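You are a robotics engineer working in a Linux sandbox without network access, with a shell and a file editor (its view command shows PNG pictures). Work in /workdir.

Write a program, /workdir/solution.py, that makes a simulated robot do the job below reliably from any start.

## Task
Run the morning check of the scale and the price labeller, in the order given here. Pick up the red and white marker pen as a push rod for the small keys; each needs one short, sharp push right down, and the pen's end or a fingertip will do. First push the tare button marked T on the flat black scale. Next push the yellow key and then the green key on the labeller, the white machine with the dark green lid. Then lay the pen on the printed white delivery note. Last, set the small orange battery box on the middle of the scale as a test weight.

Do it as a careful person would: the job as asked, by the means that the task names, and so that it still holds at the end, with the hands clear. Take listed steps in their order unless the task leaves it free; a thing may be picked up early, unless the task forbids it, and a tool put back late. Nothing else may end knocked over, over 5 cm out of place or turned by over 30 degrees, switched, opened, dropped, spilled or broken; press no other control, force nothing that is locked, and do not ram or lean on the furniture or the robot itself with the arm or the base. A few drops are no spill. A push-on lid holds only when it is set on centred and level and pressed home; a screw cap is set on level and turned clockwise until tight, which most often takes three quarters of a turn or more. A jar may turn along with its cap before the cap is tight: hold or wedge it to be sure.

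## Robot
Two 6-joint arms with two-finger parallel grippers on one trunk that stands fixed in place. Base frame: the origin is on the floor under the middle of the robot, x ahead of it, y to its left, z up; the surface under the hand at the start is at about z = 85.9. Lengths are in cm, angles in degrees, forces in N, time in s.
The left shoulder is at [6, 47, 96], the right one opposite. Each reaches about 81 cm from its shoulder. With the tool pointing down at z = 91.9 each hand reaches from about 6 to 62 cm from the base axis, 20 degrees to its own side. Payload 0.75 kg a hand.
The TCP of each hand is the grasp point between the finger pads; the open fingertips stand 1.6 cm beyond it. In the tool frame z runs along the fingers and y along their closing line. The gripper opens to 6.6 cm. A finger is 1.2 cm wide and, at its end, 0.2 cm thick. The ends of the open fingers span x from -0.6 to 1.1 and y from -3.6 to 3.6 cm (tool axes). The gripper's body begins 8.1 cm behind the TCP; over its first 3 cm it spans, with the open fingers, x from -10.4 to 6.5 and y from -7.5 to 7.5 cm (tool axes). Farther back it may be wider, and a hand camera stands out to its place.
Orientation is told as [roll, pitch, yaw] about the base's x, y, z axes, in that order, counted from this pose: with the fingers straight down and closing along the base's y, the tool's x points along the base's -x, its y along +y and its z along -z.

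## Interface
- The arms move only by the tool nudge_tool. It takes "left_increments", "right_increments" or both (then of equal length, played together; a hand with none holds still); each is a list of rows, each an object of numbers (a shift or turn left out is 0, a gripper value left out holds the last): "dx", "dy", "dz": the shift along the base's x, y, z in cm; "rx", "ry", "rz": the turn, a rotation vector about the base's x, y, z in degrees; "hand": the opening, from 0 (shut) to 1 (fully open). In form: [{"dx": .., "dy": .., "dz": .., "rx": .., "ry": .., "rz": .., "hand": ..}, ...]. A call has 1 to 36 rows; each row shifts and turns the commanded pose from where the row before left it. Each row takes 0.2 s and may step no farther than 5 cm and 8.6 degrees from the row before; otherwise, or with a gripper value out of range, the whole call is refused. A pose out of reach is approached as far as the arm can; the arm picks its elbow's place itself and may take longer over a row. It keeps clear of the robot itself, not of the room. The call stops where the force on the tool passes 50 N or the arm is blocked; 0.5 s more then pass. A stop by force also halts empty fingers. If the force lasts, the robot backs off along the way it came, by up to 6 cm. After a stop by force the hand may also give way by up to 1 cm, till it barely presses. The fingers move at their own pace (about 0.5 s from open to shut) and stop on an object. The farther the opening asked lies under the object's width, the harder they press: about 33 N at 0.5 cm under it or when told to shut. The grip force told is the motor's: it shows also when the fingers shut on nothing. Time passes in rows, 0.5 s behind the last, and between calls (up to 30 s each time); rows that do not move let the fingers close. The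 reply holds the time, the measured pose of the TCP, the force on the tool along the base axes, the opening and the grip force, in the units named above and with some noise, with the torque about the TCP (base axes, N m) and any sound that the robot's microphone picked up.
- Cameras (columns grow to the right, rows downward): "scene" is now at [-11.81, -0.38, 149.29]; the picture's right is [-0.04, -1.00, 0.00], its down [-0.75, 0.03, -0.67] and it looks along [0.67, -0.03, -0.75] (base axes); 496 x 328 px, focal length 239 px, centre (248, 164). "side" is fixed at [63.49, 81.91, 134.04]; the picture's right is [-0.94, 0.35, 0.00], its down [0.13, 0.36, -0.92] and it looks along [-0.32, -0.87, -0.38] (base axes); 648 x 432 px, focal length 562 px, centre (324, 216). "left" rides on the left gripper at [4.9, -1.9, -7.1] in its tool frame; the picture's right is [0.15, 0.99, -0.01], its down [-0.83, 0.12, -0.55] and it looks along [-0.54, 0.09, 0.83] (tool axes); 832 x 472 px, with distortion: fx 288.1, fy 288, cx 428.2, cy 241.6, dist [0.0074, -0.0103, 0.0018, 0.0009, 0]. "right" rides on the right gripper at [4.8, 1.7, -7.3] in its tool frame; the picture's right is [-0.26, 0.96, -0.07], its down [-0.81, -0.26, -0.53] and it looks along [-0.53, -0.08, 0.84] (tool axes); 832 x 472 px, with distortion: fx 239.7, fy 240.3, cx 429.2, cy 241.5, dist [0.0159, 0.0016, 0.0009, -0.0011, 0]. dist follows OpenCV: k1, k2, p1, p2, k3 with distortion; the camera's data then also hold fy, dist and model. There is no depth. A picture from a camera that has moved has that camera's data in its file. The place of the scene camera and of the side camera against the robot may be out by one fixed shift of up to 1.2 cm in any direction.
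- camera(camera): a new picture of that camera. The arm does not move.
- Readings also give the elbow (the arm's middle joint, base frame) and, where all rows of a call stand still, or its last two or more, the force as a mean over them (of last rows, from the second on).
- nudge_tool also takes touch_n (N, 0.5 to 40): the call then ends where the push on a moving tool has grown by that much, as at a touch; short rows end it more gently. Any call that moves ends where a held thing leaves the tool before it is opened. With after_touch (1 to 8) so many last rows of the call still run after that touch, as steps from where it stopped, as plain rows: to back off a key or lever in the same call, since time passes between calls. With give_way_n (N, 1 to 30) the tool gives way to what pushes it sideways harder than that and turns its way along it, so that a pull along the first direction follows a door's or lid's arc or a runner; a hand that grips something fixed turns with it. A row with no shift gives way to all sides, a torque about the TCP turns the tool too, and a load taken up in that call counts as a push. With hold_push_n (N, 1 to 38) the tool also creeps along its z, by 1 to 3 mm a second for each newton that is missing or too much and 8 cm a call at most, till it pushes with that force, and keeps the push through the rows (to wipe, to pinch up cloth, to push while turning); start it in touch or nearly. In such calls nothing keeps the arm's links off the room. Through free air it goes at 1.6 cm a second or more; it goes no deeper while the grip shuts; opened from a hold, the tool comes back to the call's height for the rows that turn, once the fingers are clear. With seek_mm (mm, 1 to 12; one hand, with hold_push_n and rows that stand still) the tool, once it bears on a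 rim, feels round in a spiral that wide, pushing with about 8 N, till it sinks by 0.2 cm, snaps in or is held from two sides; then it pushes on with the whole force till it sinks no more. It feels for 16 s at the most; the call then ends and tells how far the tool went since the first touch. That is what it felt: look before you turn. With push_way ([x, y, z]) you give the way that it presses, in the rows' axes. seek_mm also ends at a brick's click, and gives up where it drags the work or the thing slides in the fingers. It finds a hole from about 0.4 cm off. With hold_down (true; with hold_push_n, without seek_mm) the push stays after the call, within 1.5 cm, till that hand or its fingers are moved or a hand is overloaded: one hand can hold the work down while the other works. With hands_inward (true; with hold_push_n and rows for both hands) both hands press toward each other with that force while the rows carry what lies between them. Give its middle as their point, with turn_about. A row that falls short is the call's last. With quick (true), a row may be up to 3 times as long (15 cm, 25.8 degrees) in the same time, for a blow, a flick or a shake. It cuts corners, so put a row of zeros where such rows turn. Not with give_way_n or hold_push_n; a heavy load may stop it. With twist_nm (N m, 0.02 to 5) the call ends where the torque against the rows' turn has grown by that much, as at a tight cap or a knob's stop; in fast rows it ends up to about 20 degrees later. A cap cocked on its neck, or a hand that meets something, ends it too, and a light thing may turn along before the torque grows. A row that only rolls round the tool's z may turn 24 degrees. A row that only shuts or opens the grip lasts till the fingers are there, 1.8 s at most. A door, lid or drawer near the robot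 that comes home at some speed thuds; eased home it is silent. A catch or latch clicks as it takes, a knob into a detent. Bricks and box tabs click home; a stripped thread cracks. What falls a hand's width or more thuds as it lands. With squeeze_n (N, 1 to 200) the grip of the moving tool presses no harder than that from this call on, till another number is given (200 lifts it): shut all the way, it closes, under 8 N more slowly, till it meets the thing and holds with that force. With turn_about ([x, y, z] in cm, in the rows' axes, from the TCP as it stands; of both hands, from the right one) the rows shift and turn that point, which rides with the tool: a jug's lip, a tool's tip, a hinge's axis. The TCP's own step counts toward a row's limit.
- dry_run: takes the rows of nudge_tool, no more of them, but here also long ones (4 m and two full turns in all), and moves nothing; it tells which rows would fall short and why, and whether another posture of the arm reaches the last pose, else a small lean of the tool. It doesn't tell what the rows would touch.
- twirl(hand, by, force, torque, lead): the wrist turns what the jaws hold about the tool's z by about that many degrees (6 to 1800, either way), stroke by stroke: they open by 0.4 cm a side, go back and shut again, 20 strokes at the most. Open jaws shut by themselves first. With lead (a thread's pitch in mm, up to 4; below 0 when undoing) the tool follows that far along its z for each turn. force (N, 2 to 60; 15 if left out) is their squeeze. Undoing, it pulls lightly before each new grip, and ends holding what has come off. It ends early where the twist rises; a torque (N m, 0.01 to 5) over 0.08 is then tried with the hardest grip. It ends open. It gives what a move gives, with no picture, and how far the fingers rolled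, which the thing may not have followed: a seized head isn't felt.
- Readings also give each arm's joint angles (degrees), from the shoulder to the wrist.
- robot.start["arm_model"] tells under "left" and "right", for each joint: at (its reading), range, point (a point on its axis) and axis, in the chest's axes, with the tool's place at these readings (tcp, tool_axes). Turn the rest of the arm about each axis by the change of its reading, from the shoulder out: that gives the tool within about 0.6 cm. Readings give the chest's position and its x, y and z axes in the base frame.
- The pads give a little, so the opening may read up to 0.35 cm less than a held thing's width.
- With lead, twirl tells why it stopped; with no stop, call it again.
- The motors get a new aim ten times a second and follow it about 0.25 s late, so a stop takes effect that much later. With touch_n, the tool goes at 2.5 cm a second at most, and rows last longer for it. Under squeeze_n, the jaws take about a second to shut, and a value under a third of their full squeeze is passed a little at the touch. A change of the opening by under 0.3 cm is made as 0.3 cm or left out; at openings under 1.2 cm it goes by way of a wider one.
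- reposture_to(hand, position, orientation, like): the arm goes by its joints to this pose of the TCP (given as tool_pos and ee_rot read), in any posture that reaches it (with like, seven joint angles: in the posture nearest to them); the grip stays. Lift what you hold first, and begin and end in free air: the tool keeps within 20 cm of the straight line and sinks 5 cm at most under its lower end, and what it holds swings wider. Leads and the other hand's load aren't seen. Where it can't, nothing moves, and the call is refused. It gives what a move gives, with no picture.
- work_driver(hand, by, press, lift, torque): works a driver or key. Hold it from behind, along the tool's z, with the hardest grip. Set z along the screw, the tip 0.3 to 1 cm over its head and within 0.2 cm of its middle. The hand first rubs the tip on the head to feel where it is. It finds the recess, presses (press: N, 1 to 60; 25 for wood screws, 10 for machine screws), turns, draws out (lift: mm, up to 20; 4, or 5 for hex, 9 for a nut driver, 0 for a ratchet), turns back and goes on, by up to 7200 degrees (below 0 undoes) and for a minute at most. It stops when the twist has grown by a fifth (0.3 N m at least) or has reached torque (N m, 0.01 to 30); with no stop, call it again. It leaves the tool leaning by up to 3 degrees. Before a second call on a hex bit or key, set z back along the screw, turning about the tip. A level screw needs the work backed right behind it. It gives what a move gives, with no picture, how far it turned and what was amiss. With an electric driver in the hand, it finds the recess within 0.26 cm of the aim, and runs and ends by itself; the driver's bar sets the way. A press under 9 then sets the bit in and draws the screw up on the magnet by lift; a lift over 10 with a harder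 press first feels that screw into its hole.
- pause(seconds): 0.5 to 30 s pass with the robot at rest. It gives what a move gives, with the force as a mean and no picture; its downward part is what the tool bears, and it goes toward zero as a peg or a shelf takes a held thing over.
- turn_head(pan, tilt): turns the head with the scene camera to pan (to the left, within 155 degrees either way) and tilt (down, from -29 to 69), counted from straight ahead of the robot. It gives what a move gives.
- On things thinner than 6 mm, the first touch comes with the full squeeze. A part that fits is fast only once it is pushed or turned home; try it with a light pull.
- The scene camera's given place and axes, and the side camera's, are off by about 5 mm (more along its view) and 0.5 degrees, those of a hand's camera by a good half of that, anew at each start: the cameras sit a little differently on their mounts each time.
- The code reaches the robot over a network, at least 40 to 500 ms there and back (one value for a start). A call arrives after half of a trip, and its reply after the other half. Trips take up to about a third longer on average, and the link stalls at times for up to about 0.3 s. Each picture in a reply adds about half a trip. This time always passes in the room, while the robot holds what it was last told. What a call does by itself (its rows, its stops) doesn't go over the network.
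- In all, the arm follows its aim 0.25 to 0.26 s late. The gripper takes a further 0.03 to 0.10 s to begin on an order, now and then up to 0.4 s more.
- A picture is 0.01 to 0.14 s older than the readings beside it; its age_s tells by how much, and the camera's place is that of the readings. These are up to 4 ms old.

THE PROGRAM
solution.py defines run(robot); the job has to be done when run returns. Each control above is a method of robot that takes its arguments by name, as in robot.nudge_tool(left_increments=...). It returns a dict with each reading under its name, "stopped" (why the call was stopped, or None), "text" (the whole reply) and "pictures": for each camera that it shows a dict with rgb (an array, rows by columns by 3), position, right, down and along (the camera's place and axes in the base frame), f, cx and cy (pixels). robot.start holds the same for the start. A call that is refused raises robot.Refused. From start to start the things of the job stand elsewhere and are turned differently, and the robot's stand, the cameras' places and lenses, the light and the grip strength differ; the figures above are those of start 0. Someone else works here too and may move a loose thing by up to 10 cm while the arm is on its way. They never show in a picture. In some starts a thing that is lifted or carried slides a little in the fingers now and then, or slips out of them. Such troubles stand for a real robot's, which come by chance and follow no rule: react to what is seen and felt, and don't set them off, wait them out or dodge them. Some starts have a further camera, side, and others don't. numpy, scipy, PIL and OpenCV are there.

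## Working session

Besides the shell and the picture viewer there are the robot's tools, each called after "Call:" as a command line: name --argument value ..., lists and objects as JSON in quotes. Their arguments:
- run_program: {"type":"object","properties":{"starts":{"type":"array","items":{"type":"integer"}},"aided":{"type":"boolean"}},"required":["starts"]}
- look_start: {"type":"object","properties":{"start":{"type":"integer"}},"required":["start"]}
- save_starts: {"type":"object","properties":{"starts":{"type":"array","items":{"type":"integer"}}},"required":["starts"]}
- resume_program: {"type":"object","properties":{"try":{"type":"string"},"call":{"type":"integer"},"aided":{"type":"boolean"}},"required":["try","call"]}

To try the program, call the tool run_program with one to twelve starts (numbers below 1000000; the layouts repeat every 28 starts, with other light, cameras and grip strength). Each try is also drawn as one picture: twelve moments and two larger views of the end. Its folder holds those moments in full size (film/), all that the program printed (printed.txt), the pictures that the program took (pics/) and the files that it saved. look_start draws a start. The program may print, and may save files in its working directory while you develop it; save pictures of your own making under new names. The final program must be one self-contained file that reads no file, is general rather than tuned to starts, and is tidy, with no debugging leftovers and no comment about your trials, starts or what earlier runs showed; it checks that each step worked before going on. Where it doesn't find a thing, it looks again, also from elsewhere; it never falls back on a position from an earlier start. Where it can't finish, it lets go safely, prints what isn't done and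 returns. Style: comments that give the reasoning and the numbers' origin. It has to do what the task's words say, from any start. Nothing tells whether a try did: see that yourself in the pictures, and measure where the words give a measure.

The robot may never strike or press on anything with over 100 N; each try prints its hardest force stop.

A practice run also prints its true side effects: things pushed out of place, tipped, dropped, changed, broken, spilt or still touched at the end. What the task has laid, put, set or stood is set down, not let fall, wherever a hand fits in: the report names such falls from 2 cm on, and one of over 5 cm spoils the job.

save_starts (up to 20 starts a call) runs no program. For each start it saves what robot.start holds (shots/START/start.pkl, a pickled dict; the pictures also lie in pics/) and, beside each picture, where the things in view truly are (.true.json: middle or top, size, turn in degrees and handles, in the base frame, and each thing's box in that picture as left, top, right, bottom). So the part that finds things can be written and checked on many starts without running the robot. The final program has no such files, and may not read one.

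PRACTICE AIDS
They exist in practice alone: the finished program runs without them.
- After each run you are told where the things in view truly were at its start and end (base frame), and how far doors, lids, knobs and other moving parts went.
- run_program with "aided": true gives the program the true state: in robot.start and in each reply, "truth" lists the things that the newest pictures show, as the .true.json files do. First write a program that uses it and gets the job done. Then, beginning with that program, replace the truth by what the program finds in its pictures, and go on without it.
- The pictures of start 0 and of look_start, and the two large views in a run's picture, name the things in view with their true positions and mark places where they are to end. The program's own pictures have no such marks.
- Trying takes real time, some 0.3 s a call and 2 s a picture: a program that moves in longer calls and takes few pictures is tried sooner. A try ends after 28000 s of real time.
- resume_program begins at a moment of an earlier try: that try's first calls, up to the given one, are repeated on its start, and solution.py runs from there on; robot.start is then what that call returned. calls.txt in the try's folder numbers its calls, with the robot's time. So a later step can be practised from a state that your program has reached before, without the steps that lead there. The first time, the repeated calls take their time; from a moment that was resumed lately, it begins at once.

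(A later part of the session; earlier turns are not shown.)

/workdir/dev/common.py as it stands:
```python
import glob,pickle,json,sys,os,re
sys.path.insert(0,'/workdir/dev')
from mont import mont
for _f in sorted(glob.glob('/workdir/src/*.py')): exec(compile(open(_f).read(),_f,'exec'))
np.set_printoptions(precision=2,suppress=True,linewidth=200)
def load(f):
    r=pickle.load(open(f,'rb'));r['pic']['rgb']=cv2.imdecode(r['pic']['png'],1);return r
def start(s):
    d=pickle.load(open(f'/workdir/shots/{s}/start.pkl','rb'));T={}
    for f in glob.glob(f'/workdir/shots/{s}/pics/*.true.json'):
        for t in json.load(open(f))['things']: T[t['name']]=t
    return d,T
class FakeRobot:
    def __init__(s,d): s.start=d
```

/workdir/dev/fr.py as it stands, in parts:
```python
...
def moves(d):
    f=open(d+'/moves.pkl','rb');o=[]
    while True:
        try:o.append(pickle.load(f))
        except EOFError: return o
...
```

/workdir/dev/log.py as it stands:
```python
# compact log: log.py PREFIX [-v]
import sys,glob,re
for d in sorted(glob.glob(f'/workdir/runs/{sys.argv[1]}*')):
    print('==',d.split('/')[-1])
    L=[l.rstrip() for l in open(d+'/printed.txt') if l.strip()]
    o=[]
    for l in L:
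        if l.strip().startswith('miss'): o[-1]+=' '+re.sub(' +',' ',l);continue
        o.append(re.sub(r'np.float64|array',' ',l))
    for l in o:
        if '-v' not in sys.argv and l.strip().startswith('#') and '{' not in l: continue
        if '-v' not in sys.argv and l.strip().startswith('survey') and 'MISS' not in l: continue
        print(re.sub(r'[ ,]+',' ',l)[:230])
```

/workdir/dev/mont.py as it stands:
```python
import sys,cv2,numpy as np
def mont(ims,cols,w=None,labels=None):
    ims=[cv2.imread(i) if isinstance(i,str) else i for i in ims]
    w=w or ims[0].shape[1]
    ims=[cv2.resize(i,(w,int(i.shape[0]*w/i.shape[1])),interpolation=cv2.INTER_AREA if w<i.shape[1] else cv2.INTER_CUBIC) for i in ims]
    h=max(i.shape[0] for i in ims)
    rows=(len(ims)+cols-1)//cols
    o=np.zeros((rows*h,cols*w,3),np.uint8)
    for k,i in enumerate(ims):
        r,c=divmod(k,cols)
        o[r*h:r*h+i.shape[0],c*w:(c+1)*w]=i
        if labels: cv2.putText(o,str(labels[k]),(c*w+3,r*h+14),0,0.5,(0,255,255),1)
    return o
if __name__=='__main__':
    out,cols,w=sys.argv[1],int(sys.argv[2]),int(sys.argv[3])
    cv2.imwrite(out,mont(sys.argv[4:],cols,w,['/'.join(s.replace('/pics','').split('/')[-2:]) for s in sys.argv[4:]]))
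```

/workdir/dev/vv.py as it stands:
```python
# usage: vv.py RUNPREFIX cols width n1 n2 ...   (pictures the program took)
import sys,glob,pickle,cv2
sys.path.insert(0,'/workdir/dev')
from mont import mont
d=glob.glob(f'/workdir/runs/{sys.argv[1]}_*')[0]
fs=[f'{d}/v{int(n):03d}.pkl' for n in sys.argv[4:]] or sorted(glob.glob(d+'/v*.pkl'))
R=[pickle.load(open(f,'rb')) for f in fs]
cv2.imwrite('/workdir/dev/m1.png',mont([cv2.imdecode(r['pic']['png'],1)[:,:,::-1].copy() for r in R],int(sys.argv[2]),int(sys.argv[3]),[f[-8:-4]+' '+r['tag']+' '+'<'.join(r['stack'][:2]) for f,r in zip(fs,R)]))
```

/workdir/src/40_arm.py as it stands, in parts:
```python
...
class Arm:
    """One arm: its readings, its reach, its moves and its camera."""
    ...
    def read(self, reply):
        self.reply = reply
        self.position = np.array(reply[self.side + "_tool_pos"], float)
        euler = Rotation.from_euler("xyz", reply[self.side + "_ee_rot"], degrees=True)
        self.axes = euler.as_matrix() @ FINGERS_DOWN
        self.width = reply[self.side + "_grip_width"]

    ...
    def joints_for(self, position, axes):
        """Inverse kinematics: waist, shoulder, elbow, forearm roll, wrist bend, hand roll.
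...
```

```bash
cd /workdir && python dev/log.py 013_start14 | grep "scale" | head -4; python dev/log.py 013_start1 -v | grep -A8 "#69 " | head -9; python - <<'E'
import sys;sys.argv=['x','013_start1']
exec(open('/workdir/dev/fr.py').read().split("D=[]")[0])
for d in sorted(glob.glob('runs/01[13]*')):
  for h,rows,o,st in moves(d):
    F=np.linalg.norm(o[h+'_contact_force'])
    if F>27: print(d[5:],h,st[0],round(F),o[h+'_joint angles'])
d=pickle.load(open('runs/013_start7/start.pkl','rb'));print(d['arm_model']['left']['range'])
A=Arm(FakeRobot(d),'left');print(A.upper,A.fore,A.hand_length,A.joints_for(A.position,A.axes),d['left_joint angles'])
E
python dev/vv.py 013 2 800 1 >/dev/null; python - <<'E'
exec(open('/workdir/dev/common.py').read())
fs=sorted(glob.glob('runs/013_start14/v*.pkl'))
cv2.imwrite('dev/m1.png',mont([load(f)['pic']['rgb'][:,:,::-1] for f in (fs[-1],'runs/013_start7/v001.pkl')],2,850))
E
```

```text
 spot scale 0.19 ( ([ 43.9 -14.69 85.47]) 12 (1.8))
 fit scale [ 42.92 -10.43 85.08] 12 0.992 skew [0.73 1.52 0.2 ] 1.0 [48 27]
Trying to push the tare button: the scale is not clearly seen.
 spot scale 0.19 ( ([ 43.9 -14.69 85.47]) 12 (1.8))
 #69 pic v012 left locate<pick_up<fetch
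 fit box [55.18 -4.84 86.59] -44 0.996 skew [ 5.05 -1.68 0.11] 0.91 [44]
 #70 t123.3 L 3 [54.53 -4.13 93.79] [-0.1 -45.3 -44.1] F [-16.2 19.2 1.1] w 6.55 0.0 go<settle_at miss [ 0.17 -0.08 0.28]
 #71 t124.9 L 5 [55.64 -5.32 89.42] [-0.1 -45.2 -44.0] F [-17.9 18.7 0.4] w 6.55 0.1 go<settle_at miss [-0.16 0.12 -0.09]
 at grasp [-0.16 0.12 -0.09]
 #72 t127.4 L 3 [55.69 -5.35 89.51] [0.0 -45.2 -44.0] F [-5.9 4.7 3.3] w 4.61 3.9 grip<pick_up
 #73 t128.7 L 4 [54.67 -4.53 90.03] [0.0 -42.9 -43.9] F [-20.3 22.4 -2.5] w 4.6 2.8 go<pick_up {'stopped': 'stopped in row 4 (left hand): the force on the tool passed its limit at 50 N (the readings are from after the stop); the c
 #74 t129.9 L 3 [54.73 -4.57 89.93] [0.0 -42.8 -43.9] F [-21.6 23.3 -3.1] w 4.6 4.0 check<pick_up
Trying to set the box on the scale: the left arm was stopped.
011_start0 right go 27 [34.8, 42.1, 0.0, 50.8, -24.2, 40.3, -138.4]
011_start0 left go 34 [45.9, 52.0, 0.0, 47.1, -18.7, 50.8, 33.7]
011_start0 left touch_down 33 [45.9, 51.8, 0.0, 47.7, -18.7, 50.3, 33.9]
011_start0 left touch_down 31 [45.9, 51.5, 0.0, 48.5, -19.0, 49.4, 34.3]
011_start0 left grip 30 [45.8, 51.5, 0.0, 48.4, -19.0, 49.9, 34.2]
011_start0 left go 30 [46.6, 46.0, 0.0, 50.2, -18.4, 54.1, 33.3]
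011_start0 right go 29 [53.2, 38.5, 0.0, 59.7, -0.2, 82.5, 12.1]
011_start1 right go 28 [32.5, 36.3, 0.0, 56.5, -26.2, 48.7, -141.1]
011_start1 left go 32 [47.0, 57.0, 0.0, 40.7, -2.6, 37.3, 3.8]
011_start1 left go 29 [47.2, 46.6, 0.0, 50.2, -2.9, 39.0, 4.2]
011_start1 left go 30 [47.5, 49.7, 0.0, 49.0, -4.2, 37.4, 5.6]
011_start1 left go 31 [47.2, 56.6, 0.0, 39.7, -4.1, 38.4, 5.6]
011_start1 left go 30 [47.6, 47.5, 0.0, 47.6, -4.2, 40.4, 5.7]
011_start14 left touch_down 32 [30.1, 1.2, 0.0, 129.4, 13.0, 49.5, 82.7]
011_start14 right go 27 [43.6, 43.2, 0.0, 54.1, -44.8, 45.6, -120.1]
011_start14 right go 32 [44.9, 45.1, 0.0, 50.9, -42.9, 35.0, -118.3]
011_start14 left touch_down 27 [7.3, 44.5, 0.0, 58.6, -2.3, 87.3, -12.7]
013_start1 left go 30 [47.3, 53.4, 0.0, 45.0, -3.6, 38.8, 5.2]
013_start1 left check 32 [47.3, 53.7, 0.0, 44.6, -3.6, 39.0, 5.2]
[[-175.0, 175.0], [-104.0, 70.0], [0.0, 0.0], [2.0, 178.0], [-175.0, 175.0], [-105.0, 126.0], [-175.0, 175.0]]
30.585908520101214 30.00176828121969 19.97854098776985 [ 38.43  -3.76  83.45   0.02 101.95  38.42] [-38.5, -15.0, 0.0, 94.7, 0.0, 102.0, -38.5]
```

View /workdir/dev/m1.png

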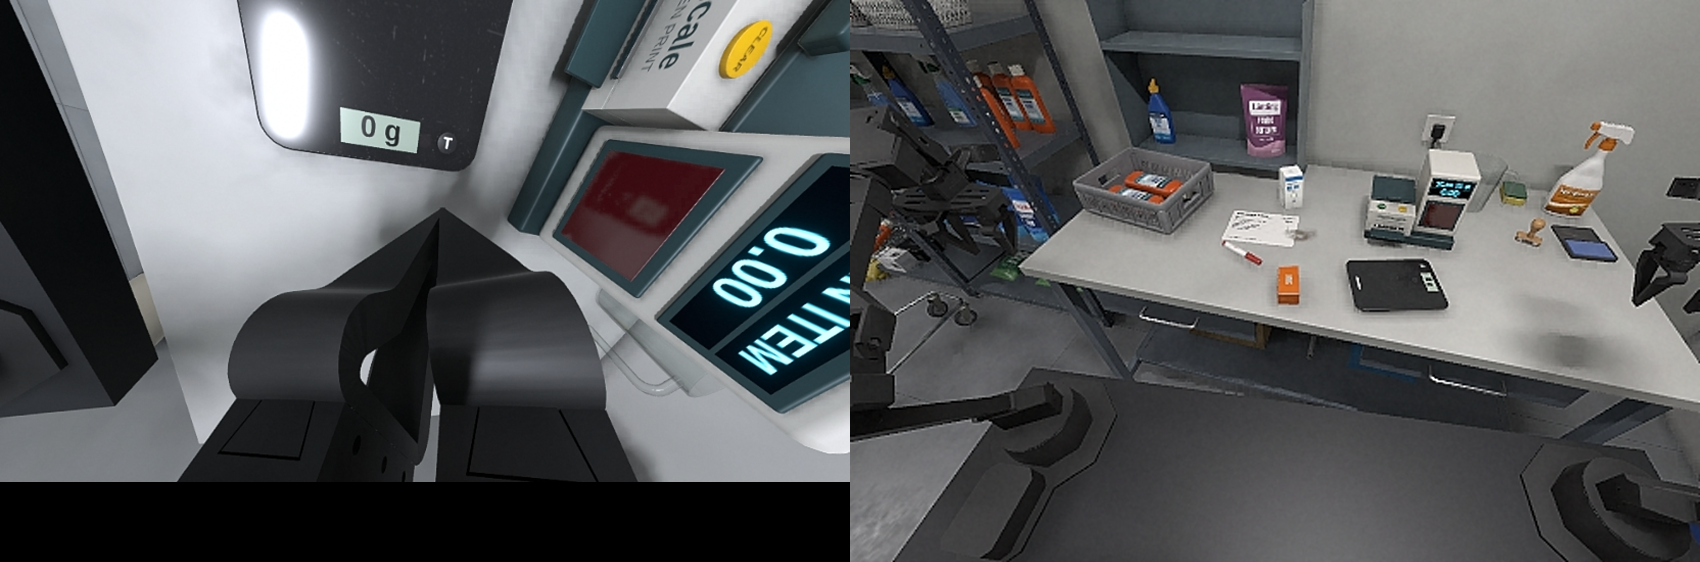

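```bash
cd /workdir && grep -h '#73 ' runs/013_start1/printed.txt | cut -c100-700; cat src/10* src/20* src/30* src/40* > solution.py; cat >> solution.py <<'E'
def run(robot):
    def N(rows,**k):
        o=robot.nudge_tool(left_increments=rows,**k);print(o['left_tool_pos'],o['left_ee_rot'][1],o['left_contact_force'],o['left_joint angles'][1:6:2],(o['stopped'] or '')[:90])
    u=lambda s:{'dx':-.36*s,'dy':.35*s,'dz':s}
    N([{'dz':1.5}]);N([{'dz':1.5}])
    for k in range(4): N([u(1)])
    for s,n in((1.5,3),(3,2),(.7,6)):
        N([u(s)]*n);N([{'dz':-3}]+[u(-s)]*n);N([{'dz':3}])
E
```

```text
up {'stopped': 'stopped in row 4 (left hand): the force on the tool passed its limit at 50 N (the readings are from after the stop); the commanded pose is now the measured one'}
```

Call:
resume_program --try "013_start1" --call 72

```text
start 1: the program ran to its end; ended at 144 s after 15 calls; force stops 2, the hardest at 50 N; side effects: battery box is still touched; picture: runs/014_start1/film.png
truly, at the start (base frame, cm): marker pen middle [43.7, 31.7, 87.0], turned 28.0 degrees; kitchen scale tare button middle [51.0, -30.2, 88.0], slid to -0.0 (shut 0.0, open 0.2); clear key middle [64.8, -23.9, 96.3], slid to -0.0 (shut 0.0, open 0.2); print key middle [65.4, -18.4, 96.3], slid to -0.0 (shut 0.0, open 0.2); delivery note middle [49.0, 13.1, 86.1], turned 3.0 degrees; battery box middle [55.3, -5.1, 88.1], turned 135.0 degrees; kitchen scale pan top [45.0, -20.0, 87.9], turned 3.0 degrees; kitchen scale middle [45.0, -21.8, 87.0], turned 3.0 degrees
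truly, at the end (base frame, cm): marker pen middle [49.4, 14.0, 87.0], turned -32.0 degrees; kitchen scale tare button middle [51.0, -30.1, 88.0], slid to -0.0 (shut 0.0, open 0.2); clear key middle [64.8, -23.9, 96.3], slid to -0.0 (shut 0.0, open 0.2); print key middle [65.4, -18.4, 96.3], slid to -0.0 (shut 0.0, open 0.2); delivery note middle [49.1, 13.0, 86.1], turned 3.0 degrees; battery box middle [55.1, -4.5, 88.1]; kitchen scale pan top [45.0, -20.0, 87.9], turned 3.0 degrees; kitchen scale middle [45.1, -21.8, 87.0], turned 3.0 degrees; boxed bulb middle [78.6, 7.0, 91.9], turned -138.0 degrees; labeller roll lid middle [73.6, -22.4, 96.7], turned to -0.0 degrees (shut 0.0, open 105.0); price labeller middle [69.2, -27.9, 96.9], turned -97.0 degrees; right bench drawer middle [42.7, -41.0, 74.2], slid to 0.0 (shut 0.0, open 33.0); left bench drawer middle [51.4, 34.5, 74.2], slid to 0.0 (shut 0.0, open 33.0)
truly, parts that move: kitchen scale tare button slides from 0 (shut) to 2 (open) mm: -0 at the start, -0 to -0 on the way, -0 at the end; clear key slides from 0 (shut) to 2 (open) mm: -0 at the start, -0 to -0 on the way, -0 at the end; print key slides from 0 (shut) to 2 (open) mm: -0 at the start, -0 to -0 on the way, -0 at the end; right bench drawer slides from 0 (shut) to 330 (open) mm: 0 at the start, 0 to 0 on the way, 0 at the end; left bench drawer slides from 0 (shut) to 330 (open) mm: 0 at the start, 0 to 0 on the way, 0 at the end; labeller roll lid turns from 0 (shut) to 105 (open) degrees: -0 at the start, -0 to -0 on the way, -0 at the end
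[55.66, -5.33, 90.24] -44.5 [-22.6, 24.4, -3.7] [56.5, 39.3, 39.7] 
[55.56, -5.24, 90.81] -43.8 [-17.6, 18.6, -5.6] [56.4, 38.2, 41.7] 
[55.26, -4.94, 89.7] -42.2 [24.0, -26.1, -3.8] [56.7, 39.1, 42.1] 
[54.92, -4.55, 89.95] -41.4 [30.2, -31.5, -6.2] [55.2, 41.1, 42.4] 
[54.68, -4.33, 89.88] -40.9 [-18.1, 19.8, -2.1] [54.7, 42.0, 42.6] stopped in row 1 (left hand): the force on the tool passed its limit at 50 N (the readings
[54.45, -4.08, 89.43] -40.0 [22.5, -25.6, 0.2] [54.4, 43.1, 42.7] 
[53.03, -2.56, 92.49] -38.7 [22.2, -23.1, -6.0] [47.3, 50.1, 44.0] 
[54.35, -4.01, 89.36] -41.8 [-17.5, 18.7, 6.2] [52.6, 47.5, 38.3] 
[54.33, -3.98, 90.55] -40.5 [-19.1, 20.5, -4.8] [52.8, 44.1, 42.6] 
[52.66, -2.16, 89.62] -35.8 [-14.6, 16.0, -1.7] [49.2, 51.0, 44.2] stopped in row 2 (left hand): the force on the tool passed its limit at 50 N (the readings
[55.59, -5.61, 88.68] -43.5 [-24.3, 26.6, 26.2] [58.8, 37.4, 40.5] 
[55.72, -5.21, 88.73] -41.9 [-14.7, 15.2, 13.0] [59.5, 35.3, 43.4] 
[53.98, -3.31, 88.88] -37.9 [21.2, -19.9, 7.7] [53.4, 45.2, 43.7] 
[56.17, -5.35, 88.67] -43.8 [-26.1, 28.4, 27.7] [59.4, 36.4, 40.5] 
[55.87, -5.15, 88.76] -42.0 [-13.2, 14.7, 14.3] [59.7, 34.8, 43.6]
```

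```bash
cd /workdir && ls && ls src dev && wc -l src/* && cat src/10_core.py src/20_view.py
```

```text
dev
mk
pics
runs
shots
solution.py
src
start0
dev:
common.py
debug.py
ed.py
exp1.py
exp2.py
exp3.py
fr.py
lab.py
log.py
m1.png
m2.png
mont.py
ov.py
t1.py
t2.py
t3.py
t4.py
t5.py
t6.py
tab.py
truepose.py
vv.py

src:
10_core.py
20_view.py
30_things.py
40_arm.py
50_plan.py
60_job.py
   96 src/10_core.py
  213 src/20_view.py
  227 src/30_things.py
  234 src/40_arm.py
  213 src/50_plan.py
  301 src/60_job.py
 1284 total
import copy

import cv2
import numpy as np
from scipy import ndimage
from scipy.optimize import least_squares
from scipy.spatial.transform import Rotation
from scipy.stats import siegelslopes

# Lengths are in cm and angles in degrees throughout.

# Nominal sizes of the things, measured on the things themselves. They may differ by
# some percent, so they serve as priors only.
PEN_LENGTH, PEN_RADIUS = 13.5, 0.9
BOX_SIZE = (9.5, 5.2, 4.0)
NOTE_SIZE = (21.0, 14.8)                # an A5 sheet
SCALE_SIZE = (17.0, 22.0, 1.8)          # the display lies at its -y end
TARE_AT = (5.5, -8.6, 2.1)              # top of the T button, from the scale's foot centre
PAN_AT = (0.0, 1.8, 1.8)                # middle of the weighing surface, beside the display
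KEY_SPACING, KEY_HEIGHT = 5.5, 10.35    # the labeller's keys; height over the bench
BENCH_GUESS = 86.0                      # the task's figure, good to 1 cm; refined by touch

UP = np.array([0.0, 0.0, 1.0])
FINGERS_DOWN = np.diag([-1.0, 1.0, -1.0])


class Trouble(Exception):
    """A step cannot be finished."""


# ---------------------------------------------------------------- geometry

def turn(vector):
    """Rotation matrix (or a stack of them) of a rotation vector in degrees."""
    return Rotation.from_rotvec(vector, degrees=True).as_matrix()


def turn_vector(matrix):
    return Rotation.from_matrix(matrix).as_rotvec(degrees=True)


def about_z(angle):
    return turn(np.multiply.outer(angle, UP))


def about_y(angle):
    return turn(np.multiply.outer(angle, [0.0, 1.0, 0.0]))


def heading(vector):
    return np.degrees(np.arctan2(vector[..., 1], vector[..., 0]))


def wrap(angle, period=360.0):
    return (angle + period / 2) % period - period / 2


def length(vector):
    return np.linalg.norm(vector, axis=-1)


def unit(vector):
    return vector / length(vector)[..., None]


def at_height(point, z):
    return np.array([point[0], point[1], z])


def attitude(yaw, lean=0.0, roll=0.0):
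    """Tool axes: fingers down, rolled about themselves, leant towards +x, then yawed."""
    return about_z(yaw) @ about_y(-lean) @ about_z(roll) @ FINGERS_DOWN


class Block:
    """An upright cuboid: the centre of its foot, its yaw, its nominal size and the
    factor by which it looks larger than that."""

    def __init__(self, foot, yaw, size, zoom=1.0):
        self.foot, self.size = np.array(foot, float), np.array(size, float)
        self.yaw, self.zoom = float(yaw), zoom

    def point(self, local):
        return self.foot + self.zoom * np.asarray(local, float) @ about_z(self.yaw).T

    def local(self, points):
        return (points - self.foot) @ about_z(self.yaw) / self.zoom

    def corners(self):
        signs = [(x, y, z) for z in (0, 1) for x, y in ((.5, .5), (-.5, .5), (-.5, -.5), (.5, -.5))]
        return self.point(np.array(signs) * self.size)

    def distance(self, points):
        """Signed distance from the surface, negative inside."""
        over = np.abs(self.local(points) - UP * self.size[2] / 2) - self.size / 2
        return length(np.maximum(over, 0)) + np.minimum(over.max(axis=-1), 0)


# ---------------------------------------------------------------- pictures

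def ramp(value, low, high):
    """A soft threshold: 0 at low, 1 at high."""
    return np.clip((value - low) / (high - low), 0, 1)


def disc(radius):
    return cv2.getStructuringElement(cv2.MORPH_ELLIPSE, (2 * int(radius) + 1,) * 2)


def morph(mask, operation, radius):
    return cv2.morphologyEx(mask.astype(np.uint8), operation, disc(radius)) > 0


def largest_patch(mask):
    labels, _ = ndimage.label(mask)
    return labels == np.argmax(np.bincount(labels.ravel(), minlength=2)[1:]) + 1


class View:
    """A picture, its camera and its colours."""

    def __init__(self, picture):
        self.position = np.array(picture["position"], float)
        self.axes = np.array([picture[k] for k in ("right", "down", "along")], float).T
        self.focal = np.array([picture["f"], picture.get("fy", picture["f"])], float)
        self.centre = np.array([picture["cx"], picture["cy"]], float)
        self.dist = np.array(picture.get("dist", np.zeros(5)), float)
        self.pivot, self.skew = self.position, np.zeros(3)

        # The pale grey bench is the commonest light surface in every view. Dividing by its
        # colour removes the camera's cast and exposure: the bench then reads 1, 1, 1.
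        rgb = cv2.GaussianBlur(np.asarray(picture["rgb"], np.float32), (0, 0), 0.6) + 1
        sample = rgb[::4, ::4].reshape(-1, 3)
        tint = np.ptp(sample, axis=1) / sample.max(axis=1)
        sample = sample[tint <= max(0.35, np.median(tint))]
        level = sample.mean(axis=1)
        self.rgb = rgb / np.median(sample[level >= 0.7 * np.percentile(level, 90)], axis=0)
        hue, self.saturation, self.value = cv2.split(cv2.cvtColor(self.rgb, cv2.COLOR_RGB2HSV))
        self.hue = wrap(hue - 90) + 90      # no seam at red
        self.grey = self.rgb.min(axis=2)
        self.hidden = np.zeros(hue.shape, bool)

    def skewed(self, skew):
        """The same view with the hand turned against its readings, about its TCP."""
        other, matrix = copy.copy(self), turn(skew) @ turn(-self.skew)
        other.skew, other.axes = skew, matrix @ self.axes
        other.position = self.pivot + matrix @ (self.position - self.pivot)
        return other

    def pixels(self, points):
        local = (np.asarray(points, float) - self.position) @ self.axes
        x, y = np.moveaxis(local[..., :2] / np.maximum(local[..., 2:], 1e-3), -1, 0)
        k1, k2, p1, p2, k3 = self.dist
        # The lens polynomial folds back outside the picture; capping it keeps such points out.
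        r2 = np.minimum(x * x + y * y, 1.1 * np.sum((self.centre / self.focal) ** 2))
        gain = np.maximum(1 + r2 * (k1 + r2 * (k2 + r2 * k3)), 0.6)
        x, y = np.clip(x, -20, 20), np.clip(y, -20, 20)
        bent = np.stack([x * gain + 2 * p1 * x * y + p2 * (r2 + 2 * x * x),
                         y * gain + p1 * (r2 + 2 * y * y) + 2 * p2 * x * y], axis=-1)
        return bent * self.focal + self.centre

    def rays(self, pixels):
        pixels = np.asarray(pixels, float)
        bent = ((pixels - self.centre) / self.focal).reshape(-1, 1, 2)
        flat = cv2.undistortPoints(bent, np.eye(3), self.dist).reshape(pixels.shape)
        return unit(np.concatenate([flat, np.ones_like(flat[..., :1])], axis=-1) @ self.axes.T)

    def on_level(self, pixels, z):
        """Where the rays through these pixels meet the level plane at height z."""
        rays = self.rays(pixels)
        return self.position + rays * (z - self.position[2]) / np.minimum(rays[..., 2:], -1e-3)

    def shows(self, pixels, margin=0):
        size = np.array(self.rgb.shape[1::-1])
        return np.all((pixels >= margin) & (pixels <= size - 1 - margin), axis=-1)

    def pixels_per_cm(self, point):
        return self.focal[0] / max((point - self.position) @ self.axes[:, 2], 5.0)

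    def silhouette(self, points):
        """The pixels covered by the convex body with these corners."""
        mask = np.zeros(self.hidden.shape, np.uint8)
        hull = cv2.convexHull(np.clip(self.pixels(points), -4000, 4000).round().astype(np.int32))
        return cv2.fillConvexPoly(mask, hull, 1) > 0

    def coloured(self, low, high, saturation=0.35):
        """How clearly each pixel has a hue in this range, from 0 to 1."""
        return (((self.hue > low) & (self.hue < high)) * ramp(self.value, 0.15, 0.25)
                * ramp(self.saturation, 0.7 * saturation, 1.3 * saturation))


class Plan:
    """An area (x from, x to, y from, y to) of a picture and a margin round it, redrawn as seen
    from straight above, true to scale at the height z."""

    def __init__(self, view, z, area, margin=0.0, step=0.4):
        self.step = step
        x, y = np.meshgrid(np.arange(area[0] - margin, area[1] + margin, step),
                           np.arange(area[2] - margin, area[3] + margin, step), indexing="ij")
        self.inner = (x >= area[0]) & (x <= area[1]) & (y >= area[2]) & (y <= area[3])
        self.points = np.stack([x, y, np.full_like(x, z)], axis=-1)
        self.pixels = view.pixels(self.points).astype(np.float32)
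        self.seen = view.shows(self.pixels)
        self.seen &= self.layer(view.hidden) < 0.5

    def layer(self, image, unseen=0.4):
        redrawn = cv2.remap(image.astype(np.float32), self.pixels, None, cv2.INTER_LINEAR)
        return np.where(self.seen, redrawn, np.float32(unseen))

    def match(self, parts, yaws):
        """Finds the place and yaw at which a pattern fits best; returns (score, point, yaw).

        Each part is a layer and the rectangles (x, y, half length, half width, in the
        pattern's frame) in which it should be 1. The score is the product of the parts'
        means, so every part has to be there."""
        reach = max(np.hypot(abs(x) + a, abs(y) + b) for _, boxes in parts for x, y, a, b in boxes)
        ticks = np.arange(-np.ceil(reach / self.step), np.ceil(reach / self.step) + 1) * self.step
        grid = np.stack(np.meshgrid(ticks, ticks, indexing="ij"), axis=-1)
        best = (-1.0, None, None)
        for yaw in yaws:
            local = grid @ about_z(yaw)[:2, :2]
            score = self.inner
            for layer, boxes in parts:
                kernel = sum(ramp((a, b) - np.abs(local - (x, y)), -self.step / 2, self.step / 2)
                             .prod(axis=-1) for x, y, a, b in boxes)
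                score = score * cv2.filter2D(layer, -1, (kernel / kernel.sum()).astype(np.float32),
                                             borderType=cv2.BORDER_CONSTANT)
            cell = np.unravel_index(np.argmax(score), score.shape)
            if score[cell] > best[0]:
                best = (float(score[cell]), self.points[cell], yaw)
        return best


def frame_around(size, offset, width):
    """Four rectangles that run round a size[0] x size[1] outline, offset outwards."""
    a, b = size[0] / 2 + offset, size[1] / 2 + offset
    return [(a, 0, width / 2, b - 1.5), (-a, 0, width / 2, b - 1.5),
            (0, b, a - 1.5, width / 2), (0, -b, a - 1.5, width / 2)]


def area_around(point, radius):
    return (point[0] - radius, point[0] + radius, point[1] - radius, point[1] + radius)


def blob_at(view, mask, points, margin):
    """The patch of the mask that best covers the body with these corners, or None."""
    scale = view.pixels_per_cm(points.mean(axis=0))
    near = cv2.distanceTransform(np.uint8(~view.silhouette(points)), cv2.DIST_L2, 3) / scale
    labels, count = ndimage.label(mask & ~view.hidden & (near < 2 * margin))
    overlap = np.bincount(labels[near < margin], minlength=count + 1)[1:]
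    return labels == np.argmax(overlap) + 1 if count and overlap.max() >= 4 else None


def outline_of(view, blob):
    """Up to 48 pixels on a convex thing's own edge. Dents from print or glare, and the
    stretches where a finger or the picture's border cuts it off, are left out."""
    if blob is None:
        return np.zeros((0, 2))
    edge = np.vstack(cv2.findContours(np.uint8(blob), cv2.RETR_EXTERNAL, cv2.CHAIN_APPROX_NONE)[0])
    edge = edge[:, 0]
    keep = ((outside_hull(edge, edge) > -2.0) & view.shows(edge, 3)
            & ~morph(view.hidden, cv2.MORPH_DILATE, 3)[edge[:, 1], edge[:, 0]])
    edge = edge[keep].astype(float)
    return edge[::len(edge) // 48 + 1]


def outside_hull(corners, pixels):
    """Signed distance of pixels from the convex hull of the corners."""
    hull = corners[cv2.convexHull(corners.astype(np.float32), returnPoints=False)[:, 0]]
    side = np.roll(hull, -1, axis=0) - hull
    normal = unit(np.stack([side[:, 1], -side[:, 0]], axis=-1) + 1e-9)
    return (pixels @ normal.T - np.sum(hull * normal, axis=1)).max(axis=1)


def fit_outlines(guess, sightings, doubts, skew=None):
    """Fits a thing's place to its outlines; returns (block, skew, share of outline that fits).

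    A sighting is (view, corners of a convex part in the thing's frame, outline pixels).
    The doubts tell how far the guess may be out: sideways, in height and in yaw.
    For hand cameras the skew, the 2 to 6 degrees by which the hand is truly turned against
    its readings, is fitted too, starting from the one given. The place found is then the
    one to which the *readings* have to be steered, whatever their own offset."""
    level, height, yaw = doubts
    doubt = np.array([level, level, height, yaw, 0.02] + ([] if skew is None else [3.0] * 3))

    def placed(x):
        return Block(guess.foot + x[:3], guess.yaw + x[3], guess.size, 1 + x[4])

    def misses(x):
        block = placed(x)
        # Edge pixels lie half a pixel inside the true edge.
        return [outside_hull((view if skew is None else view.skewed(x[5:]))
                             .pixels(block.point(part)), outline) + 0.5
                for view, part, outline in sightings if len(outline)]

    def residuals(x, tolerance):
        # Pixels along one edge err together, so an outline counts as ten measurements at
        # most. The logarithm keeps stray pixels from pulling.
        return np.concatenate([np.sign(m) * tolerance * np.sqrt(
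            np.log1p((m / tolerance) ** 2) * min(1, 10 / len(m))) for m in misses(x)] + [x / doubt])

    x = np.zeros(len(doubt))
    x[5:] = 0 if skew is None else skew
    if not misses(x):
        return guess, skew, 0.0
    for tolerance in (8.0, 1.5):
        x = least_squares(residuals, x, args=(tolerance,), x_scale=np.minimum(doubt, 3),
                          ftol=1e-4, max_nfev=30).x
    return placed(x), x[5:], float(np.mean(np.abs(np.concatenate(misses(x))) < 2.5))
```

```bash
cd /workdir && cat src/30_things.py
```

```text
# ---------------------------------------------------------------- finding the things
# Each spot_ function searches an area of one picture and returns a Block or None. Each
# _outlines function gives the sightings with which fit_outlines refines that Block.

RED_TO_ORANGE = (-25, 32)   # hues: the pen's red lies near 0 and the box near 18, each +-8
YELLOW, GREEN = (32, 65), (95, 165)


def ring(radius, count=16):
    angles = np.linspace(0, 2 * np.pi, count, endpoint=False)
    return radius * np.stack([np.cos(angles), np.sin(angles)], axis=-1)


def spot_pen(view, bench, area):
    """A long red cap, a white barrel and a short red plug, with no red beside or beyond."""
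    plan = Plan(view, bench + PEN_RADIUS, area, 11)
    # Whatever is warm and wider than the pen is the box or a bottle.
    wide = morph(plan.layer(orange_blobs(view, plan.points.mean(axis=(0, 1))), 0) > 0.5,
                 cv2.MORPH_CLOSE, 1)
    narrow = ~morph(morph(ndimage.binary_fill_holes(wide), cv2.MORPH_OPEN, 4), cv2.MORPH_DILATE, 2)
    # From afar the plug may be a single pixel, so a faint tint has to do for it.
    red, tinted = (narrow * plan.layer(view.coloured(*RED_TO_ORANGE, least) * ramp(view.hue, 20, 10), 0.1)
                   for least in (0.3, 0.09))
    white = plan.layer(ramp(view.grey, 0.3, 1.25), 0.55)
    # Unlike the red bottles in their tote, the pen lies on open, light ground.
    ground = plan.layer(ramp(view.grey, 0.55, 0.85), 0.6)
    score, point, yaw = plan.match(
        [(red, [(4.4, 0, 2.3, 0.7)]), (white, [(-2.0, 0, 3.6, 0.6)]),
         (0.4 + 0.6 * tinted, [(-6.5, 0, 0.6, 0.6)]),
         (1 - red, [(8.2, 0, 0.5, 0.8), (-8.2, 0, 0.5, 0.8)]),
         (1 - red, [(4.4, 1.7, 2.3, 0.5), (4.4, -1.7, 2.3, 0.5)]),
         (0.2 + 0.8 * ground, [(2, 3, 7, 1.5), (2, -3, 7, 1.5)])], range(0, 360, 5))
    debug("pen", score)
    if score > 0.12:
        return Block(at_height(point, bench), yaw, (PEN_LENGTH, 2 * PEN_RADIUS, 2 * PEN_RADIUS))
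    return None


def pen_outlines(view, pen):
    """The cap, without its thin clip, and the plug; each given by (x, radius) sections."""
    red, per_cm = view.coloured(*RED_TO_ORANGE) > 0.5, view.pixels_per_cm(pen.foot)
    red |= morph(red, cv2.MORPH_CLOSE, 0.25 * per_cm) & (view.value > 0.8)      # highlights
    thick = morph(red, cv2.MORPH_OPEN, 0.25 * per_cm)
    sightings = []
    for mask, sections in ((thick, ((2.05, 0.92), (6.3, 0.88), (6.75, 0.55))),
                           (red, ((-6.75, 0.75), (-5.95, 0.8)))):
        part = np.array([(x, y, z + PEN_RADIUS) for x, radius in sections for y, z in ring(radius)])
        sightings.append((view, part, outline_of(view, blob_at(view, mask, pen.point(part), 0.6))))
    return sightings


def spot_note(view, bench, area):
    """The paper is only a fifth lighter than the bench and shadows are stronger than that,
    so it is found by the step in brightness along its edges."""
    plan = Plan(view, bench, area, 14)
    grey = cv2.morphologyEx(plan.layer(view.grey, 0), cv2.MORPH_CLOSE, disc(1))
    plain = np.float32(morph(grey > 0.6, cv2.MORPH_ERODE, 1))
    surround = (cv2.GaussianBlur(grey * plain, (0, 0), 4) + 1e-4) / (
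        cv2.GaussianBlur(plain, (0, 0), 4) + 1e-4)
    contrast = cv2.GaussianBlur(plain * (grey / surround - 1), (0, 0), 0.7)
    lighter, darker = (np.where(plain > 0, ramp(sign * contrast, 0.005, 0.025), np.float32(0.35))
                       for sign in (1, -1))
    score, point, yaw = plan.match([(lighter, frame_around(NOTE_SIZE, -0.7, 0.8)),
                                    (darker, frame_around(NOTE_SIZE, 0.7, 0.8))], range(0, 180, 3))
    debug("note", score)
    return Block(point, yaw, (*NOTE_SIZE, 0)) if score > 0.36 else None


def spot_scale(view, bench, area):
    """A black slab on the light bench, with a light display at one end."""
    plan = Plan(view, bench + SCALE_SIZE[2], area, 17)
    light = plan.layer(ramp(view.value, 0.4, 0.6), 0.5)
    score, point, yaw = plan.match(
        [(1 - light, frame_around(SCALE_SIZE, -0.6, 0.8)), (1 - light, [(0, 0.5, 7, 7)]),
         (light, frame_around(SCALE_SIZE, 1.8, 3.0)), (light, [(0, TARE_AT[1], 3.0, 1.3)])],
        range(0, 360, 4))
    debug("scale", score)
    return Block(at_height(point, bench), yaw, SCALE_SIZE) if score > 0.12 else None


def scale_outlines(view, scale):
    """The slab with its 2 cm corners and, from near, the letter T."""
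    half = np.array(SCALE_SIZE[:2]) / 2 - 2.0
    slab = np.array([(*(np.sign(p) * half + p), z) for p in ring(2.0, 24) + 1e-6 for z in (0.6, 1.7)])
    letter = np.array([(-0.4, 0.45, 0), (0.4, 0.45, 0), (0.4, 0.28, 0), (0.1, -0.45, 0),
                       (-0.1, -0.45, 0), (-0.4, 0.28, 0)]) + TARE_AT
    sightings = [(view, slab, outline_of(view, blob_at(view, view.value < 0.45, scale.point(slab), 0.8)))]
    per_cm = view.pixels_per_cm(scale.point(TARE_AT))
    near = morph(view.silhouette(scale.point(letter)), cv2.MORPH_DILATE, 0.7 * per_cm)
    if per_cm > 7 and near.any():
        # A lamp's glare on the glass is as light as the letter, but has no thin strokes.
        strokes = cv2.morphologyEx(view.value, cv2.MORPH_TOPHAT, disc(0.3 * per_cm))
        light = strokes > max(0.2, strokes[near].max() / 2)
        sightings.append((view, letter, outline_of(view, blob_at(view, light, scale.point(letter), 0.6))))
    return sightings


def spot_keys(view, bench, area):
    """The labeller's white ledge with its two keys, in front of the dark lid. The Block's
    foot lies midway under the keys, the yellow one at -y, and its x runs into the machine."""
    plan = Plan(view, bench + KEY_HEIGHT, area, 13, 0.3)
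    # From afar the green key's white lettering washes it out to a faint tint.
    yellow, green = (plan.layer(view.coloured(*hues, saturation=least), 0.2)
                     for hues, least in ((YELLOW, 0.3), (GREEN, 0.1)))
    light = plan.layer(ramp(view.grey, 0.4, 0.65), 0.5)
    score, point, yaw = plan.match(
        [(yellow, [(0, -KEY_SPACING / 2, 1, 1)]), (0.2 + 0.8 * green, [(0, KEY_SPACING / 2, 1, 1)]),
         (light, [(-0.5, 0, 1.2, 0.8)]), (1 - light, [(7.5, 0, 4.5, 5)])], range(-60, 61, 3))
    debug("keys", score)
    return Block(at_height(point, bench), yaw, (4.4, 10.6, KEY_HEIGHT)) if score > 0.15 else None


def key_outlines(view, keys):
    sightings = []
    for hues, side in ((YELLOW, -1), (GREEN, 1)):
        part = np.array([(x, y + side * KEY_SPACING / 2, KEY_HEIGHT - drop)
                         for x, y in ring(1.2, 24) for drop in (0, 0.3)])
        colour = morph(view.coloured(*hues) > 0.5, cv2.MORPH_CLOSE, 3)
        sightings.append((view, part, outline_of(view, blob_at(view, colour, keys.point(part), 1.0))))
    return sightings


def orange_blobs(view, near):
    """Warm patches, closed over the box's white edges and lettering."""
    warm = view.coloured(*RED_TO_ORANGE) > 0.5
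    return morph(warm, cv2.MORPH_CLOSE, max(1, 0.45 * view.pixels_per_cm(near)))


def without_pen(view, blob):
    """Takes out a pen cap that touches the box in the picture: it is the redder by far."""
    warm = blob & (view.saturation > 0.35)
    redder = warm & (view.hue < np.median(view.hue[warm if warm.any() else blob]) - 9)
    rest = morph(blob & ~morph(redder, cv2.MORPH_OPEN, 1), cv2.MORPH_OPEN, 1)
    return largest_patch(rest) if rest.any() else blob


def spot_box(view, bench, area):
    """The orange patch whose outline is that of the box, lying on any of its faces."""
    middle = np.array([(area[0] + area[1]) / 2, (area[2] + area[3]) / 2, bench])
    labels, _ = ndimage.label(orange_blobs(view, middle))
    a, b, c = BOX_SIZE
    best, best_score = None, 0.55
    for label in np.flatnonzero(np.bincount(labels.ravel()) > 60)[1:]:
        blob = without_pen(view, labels == label)
        hull = cv2.convexHull(cv2.findNonZero(np.uint8(blob)))
        footprint = view.on_level(hull[:, 0], bench + c / 2)
        x, y = footprint.mean(axis=0)[:2]
        # The largest face has 49 cm2; a slanting view adds the sides and a finger hides some.
        if not (area[0] < x < area[1] and area[2] < y < area[3]
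                and 25 < cv2.contourArea(np.float32(footprint[:, :2])) < 190):
            continue
        outline = outline_of(view, blob)
        filled = cv2.fillConvexPoly(np.zeros(blob.shape, np.uint8), hull, 1) > 0
        # The orange bottles lie in a grey tote and the box in the open.
        around = morph(filled, cv2.MORPH_DILATE, 2 * view.pixels_per_cm(footprint[0])) & ~filled
        in_open = 0.75 + 0.25 * np.mean((view.grey[around] > 0.7) | view.hidden[around])
        for size, handicap in (((a, b, c), 0), ((a, c, b), 0.04), ((b, c, a), 0.06)):
            for yaw in (0, 60, 120):
                guess = Block((x, y, bench), yaw, size)
                box = fit_outlines(guess, [(view, guess.local(guess.corners()), outline)], (30, 1, 90))[0]
                drawn = view.silhouette(box.corners())
                overlap = (drawn & filled & ~view.hidden).sum() / (
                    ((drawn | filled) & ~view.hidden).sum() + 1)
                score = overlap * in_open - handicap - 0.02 * abs(box.foot[2] - bench)
                if score > best_score:
                    best, best_score = box, score
    debug("box", best_score)
    return best


def box_outlines(view, box):
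    blob = blob_at(view, orange_blobs(view, box.foot), box.corners(), 1.0)
    outline = outline_of(view, None if blob is None else without_pen(view, blob))
    return [(view, box.local(box.corners()), outline)]


class BenchMap:
    """Where the bench is bare, and where something tall (the tote, a carton) may stand."""

    AREA = (10, 95, -55, 85)
    TALL = 12.5     # the tote and the bulb carton are 11 and 11.5 cm high

    def __init__(self, view, bench, known_things):
        self.plan = Plan(view, bench, self.AREA, step=0.5)
        # Bare bench is light, colourless and smooth; the arms' shadows on it are smooth too.
        shade = cv2.GaussianBlur(np.log(view.grey), (0, 0), 0.8)
        steps = cv2.morphologyEx(shade, cv2.MORPH_GRADIENT, disc(1))
        light = (view.grey > 0.45) & (view.saturation < 0.2)
        marked = ~light | (steps > max(0.05, 3.5 * np.median(steps[light])))
        self.bare = self.plan.layer(~morph(marked, cv2.MORPH_CLOSE, 3), 0) > 0.5
        for thing in known_things:
            marked &= ~morph(view.silhouette(thing.corners()), cv2.MORPH_DILATE, 3)
        # Closing fills a carton's plain faces; eroding takes off the width of the edges' blur.
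        marked = morph(morph(marked, cv2.MORPH_CLOSE, 4), cv2.MORPH_ERODE, 1)
        # Something tall can stand only where the whole column above the spot is marked.
        column = np.mean([Plan(view, bench + z, self.AREA, step=0.5).layer(marked, 0)
                          for z in np.linspace(0, 11, 12)], axis=0)
        # The dark floor in front of the bench is marked as well, but is no obstacle.
        x, y = self.plan.points[..., 0], self.plan.points[..., 1]
        first = np.argmax(largest_patch(morph(self.bare, cv2.MORPH_OPEN, 2)), axis=0)
        middle = np.abs(y[0] - 10) < 40
        slope, offset = siegelslopes(x[first, 0][middle], y[0][middle])
        self.inland = x - offset - slope * y        # distance behind the bench's front edge
        self.tall = morph(column > 0.88, cv2.MORPH_OPEN, 1) & (self.inland > 3)
        self.room = ndimage.distance_transform_edt(~self.tall) * self.plan.step

    def at(self, layer, points):
        cells = np.rint((points - self.plan.points[0, 0])[..., :2] / self.plan.step).astype(int)
        cells = np.clip(cells, 0, np.array(layer.shape) - 1)
        return layer[cells[..., 0], cells[..., 1]]

    def distance(self, points):
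        above = np.maximum(points[..., 2] - self.plan.points[0, 0, 2] - self.TALL, 0)
        return np.hypot(self.at(self.room, points), above)


SCORES = {}


def debug(name, value):
    SCORES[name] = value


def trace(*a):
    print(*a)
```

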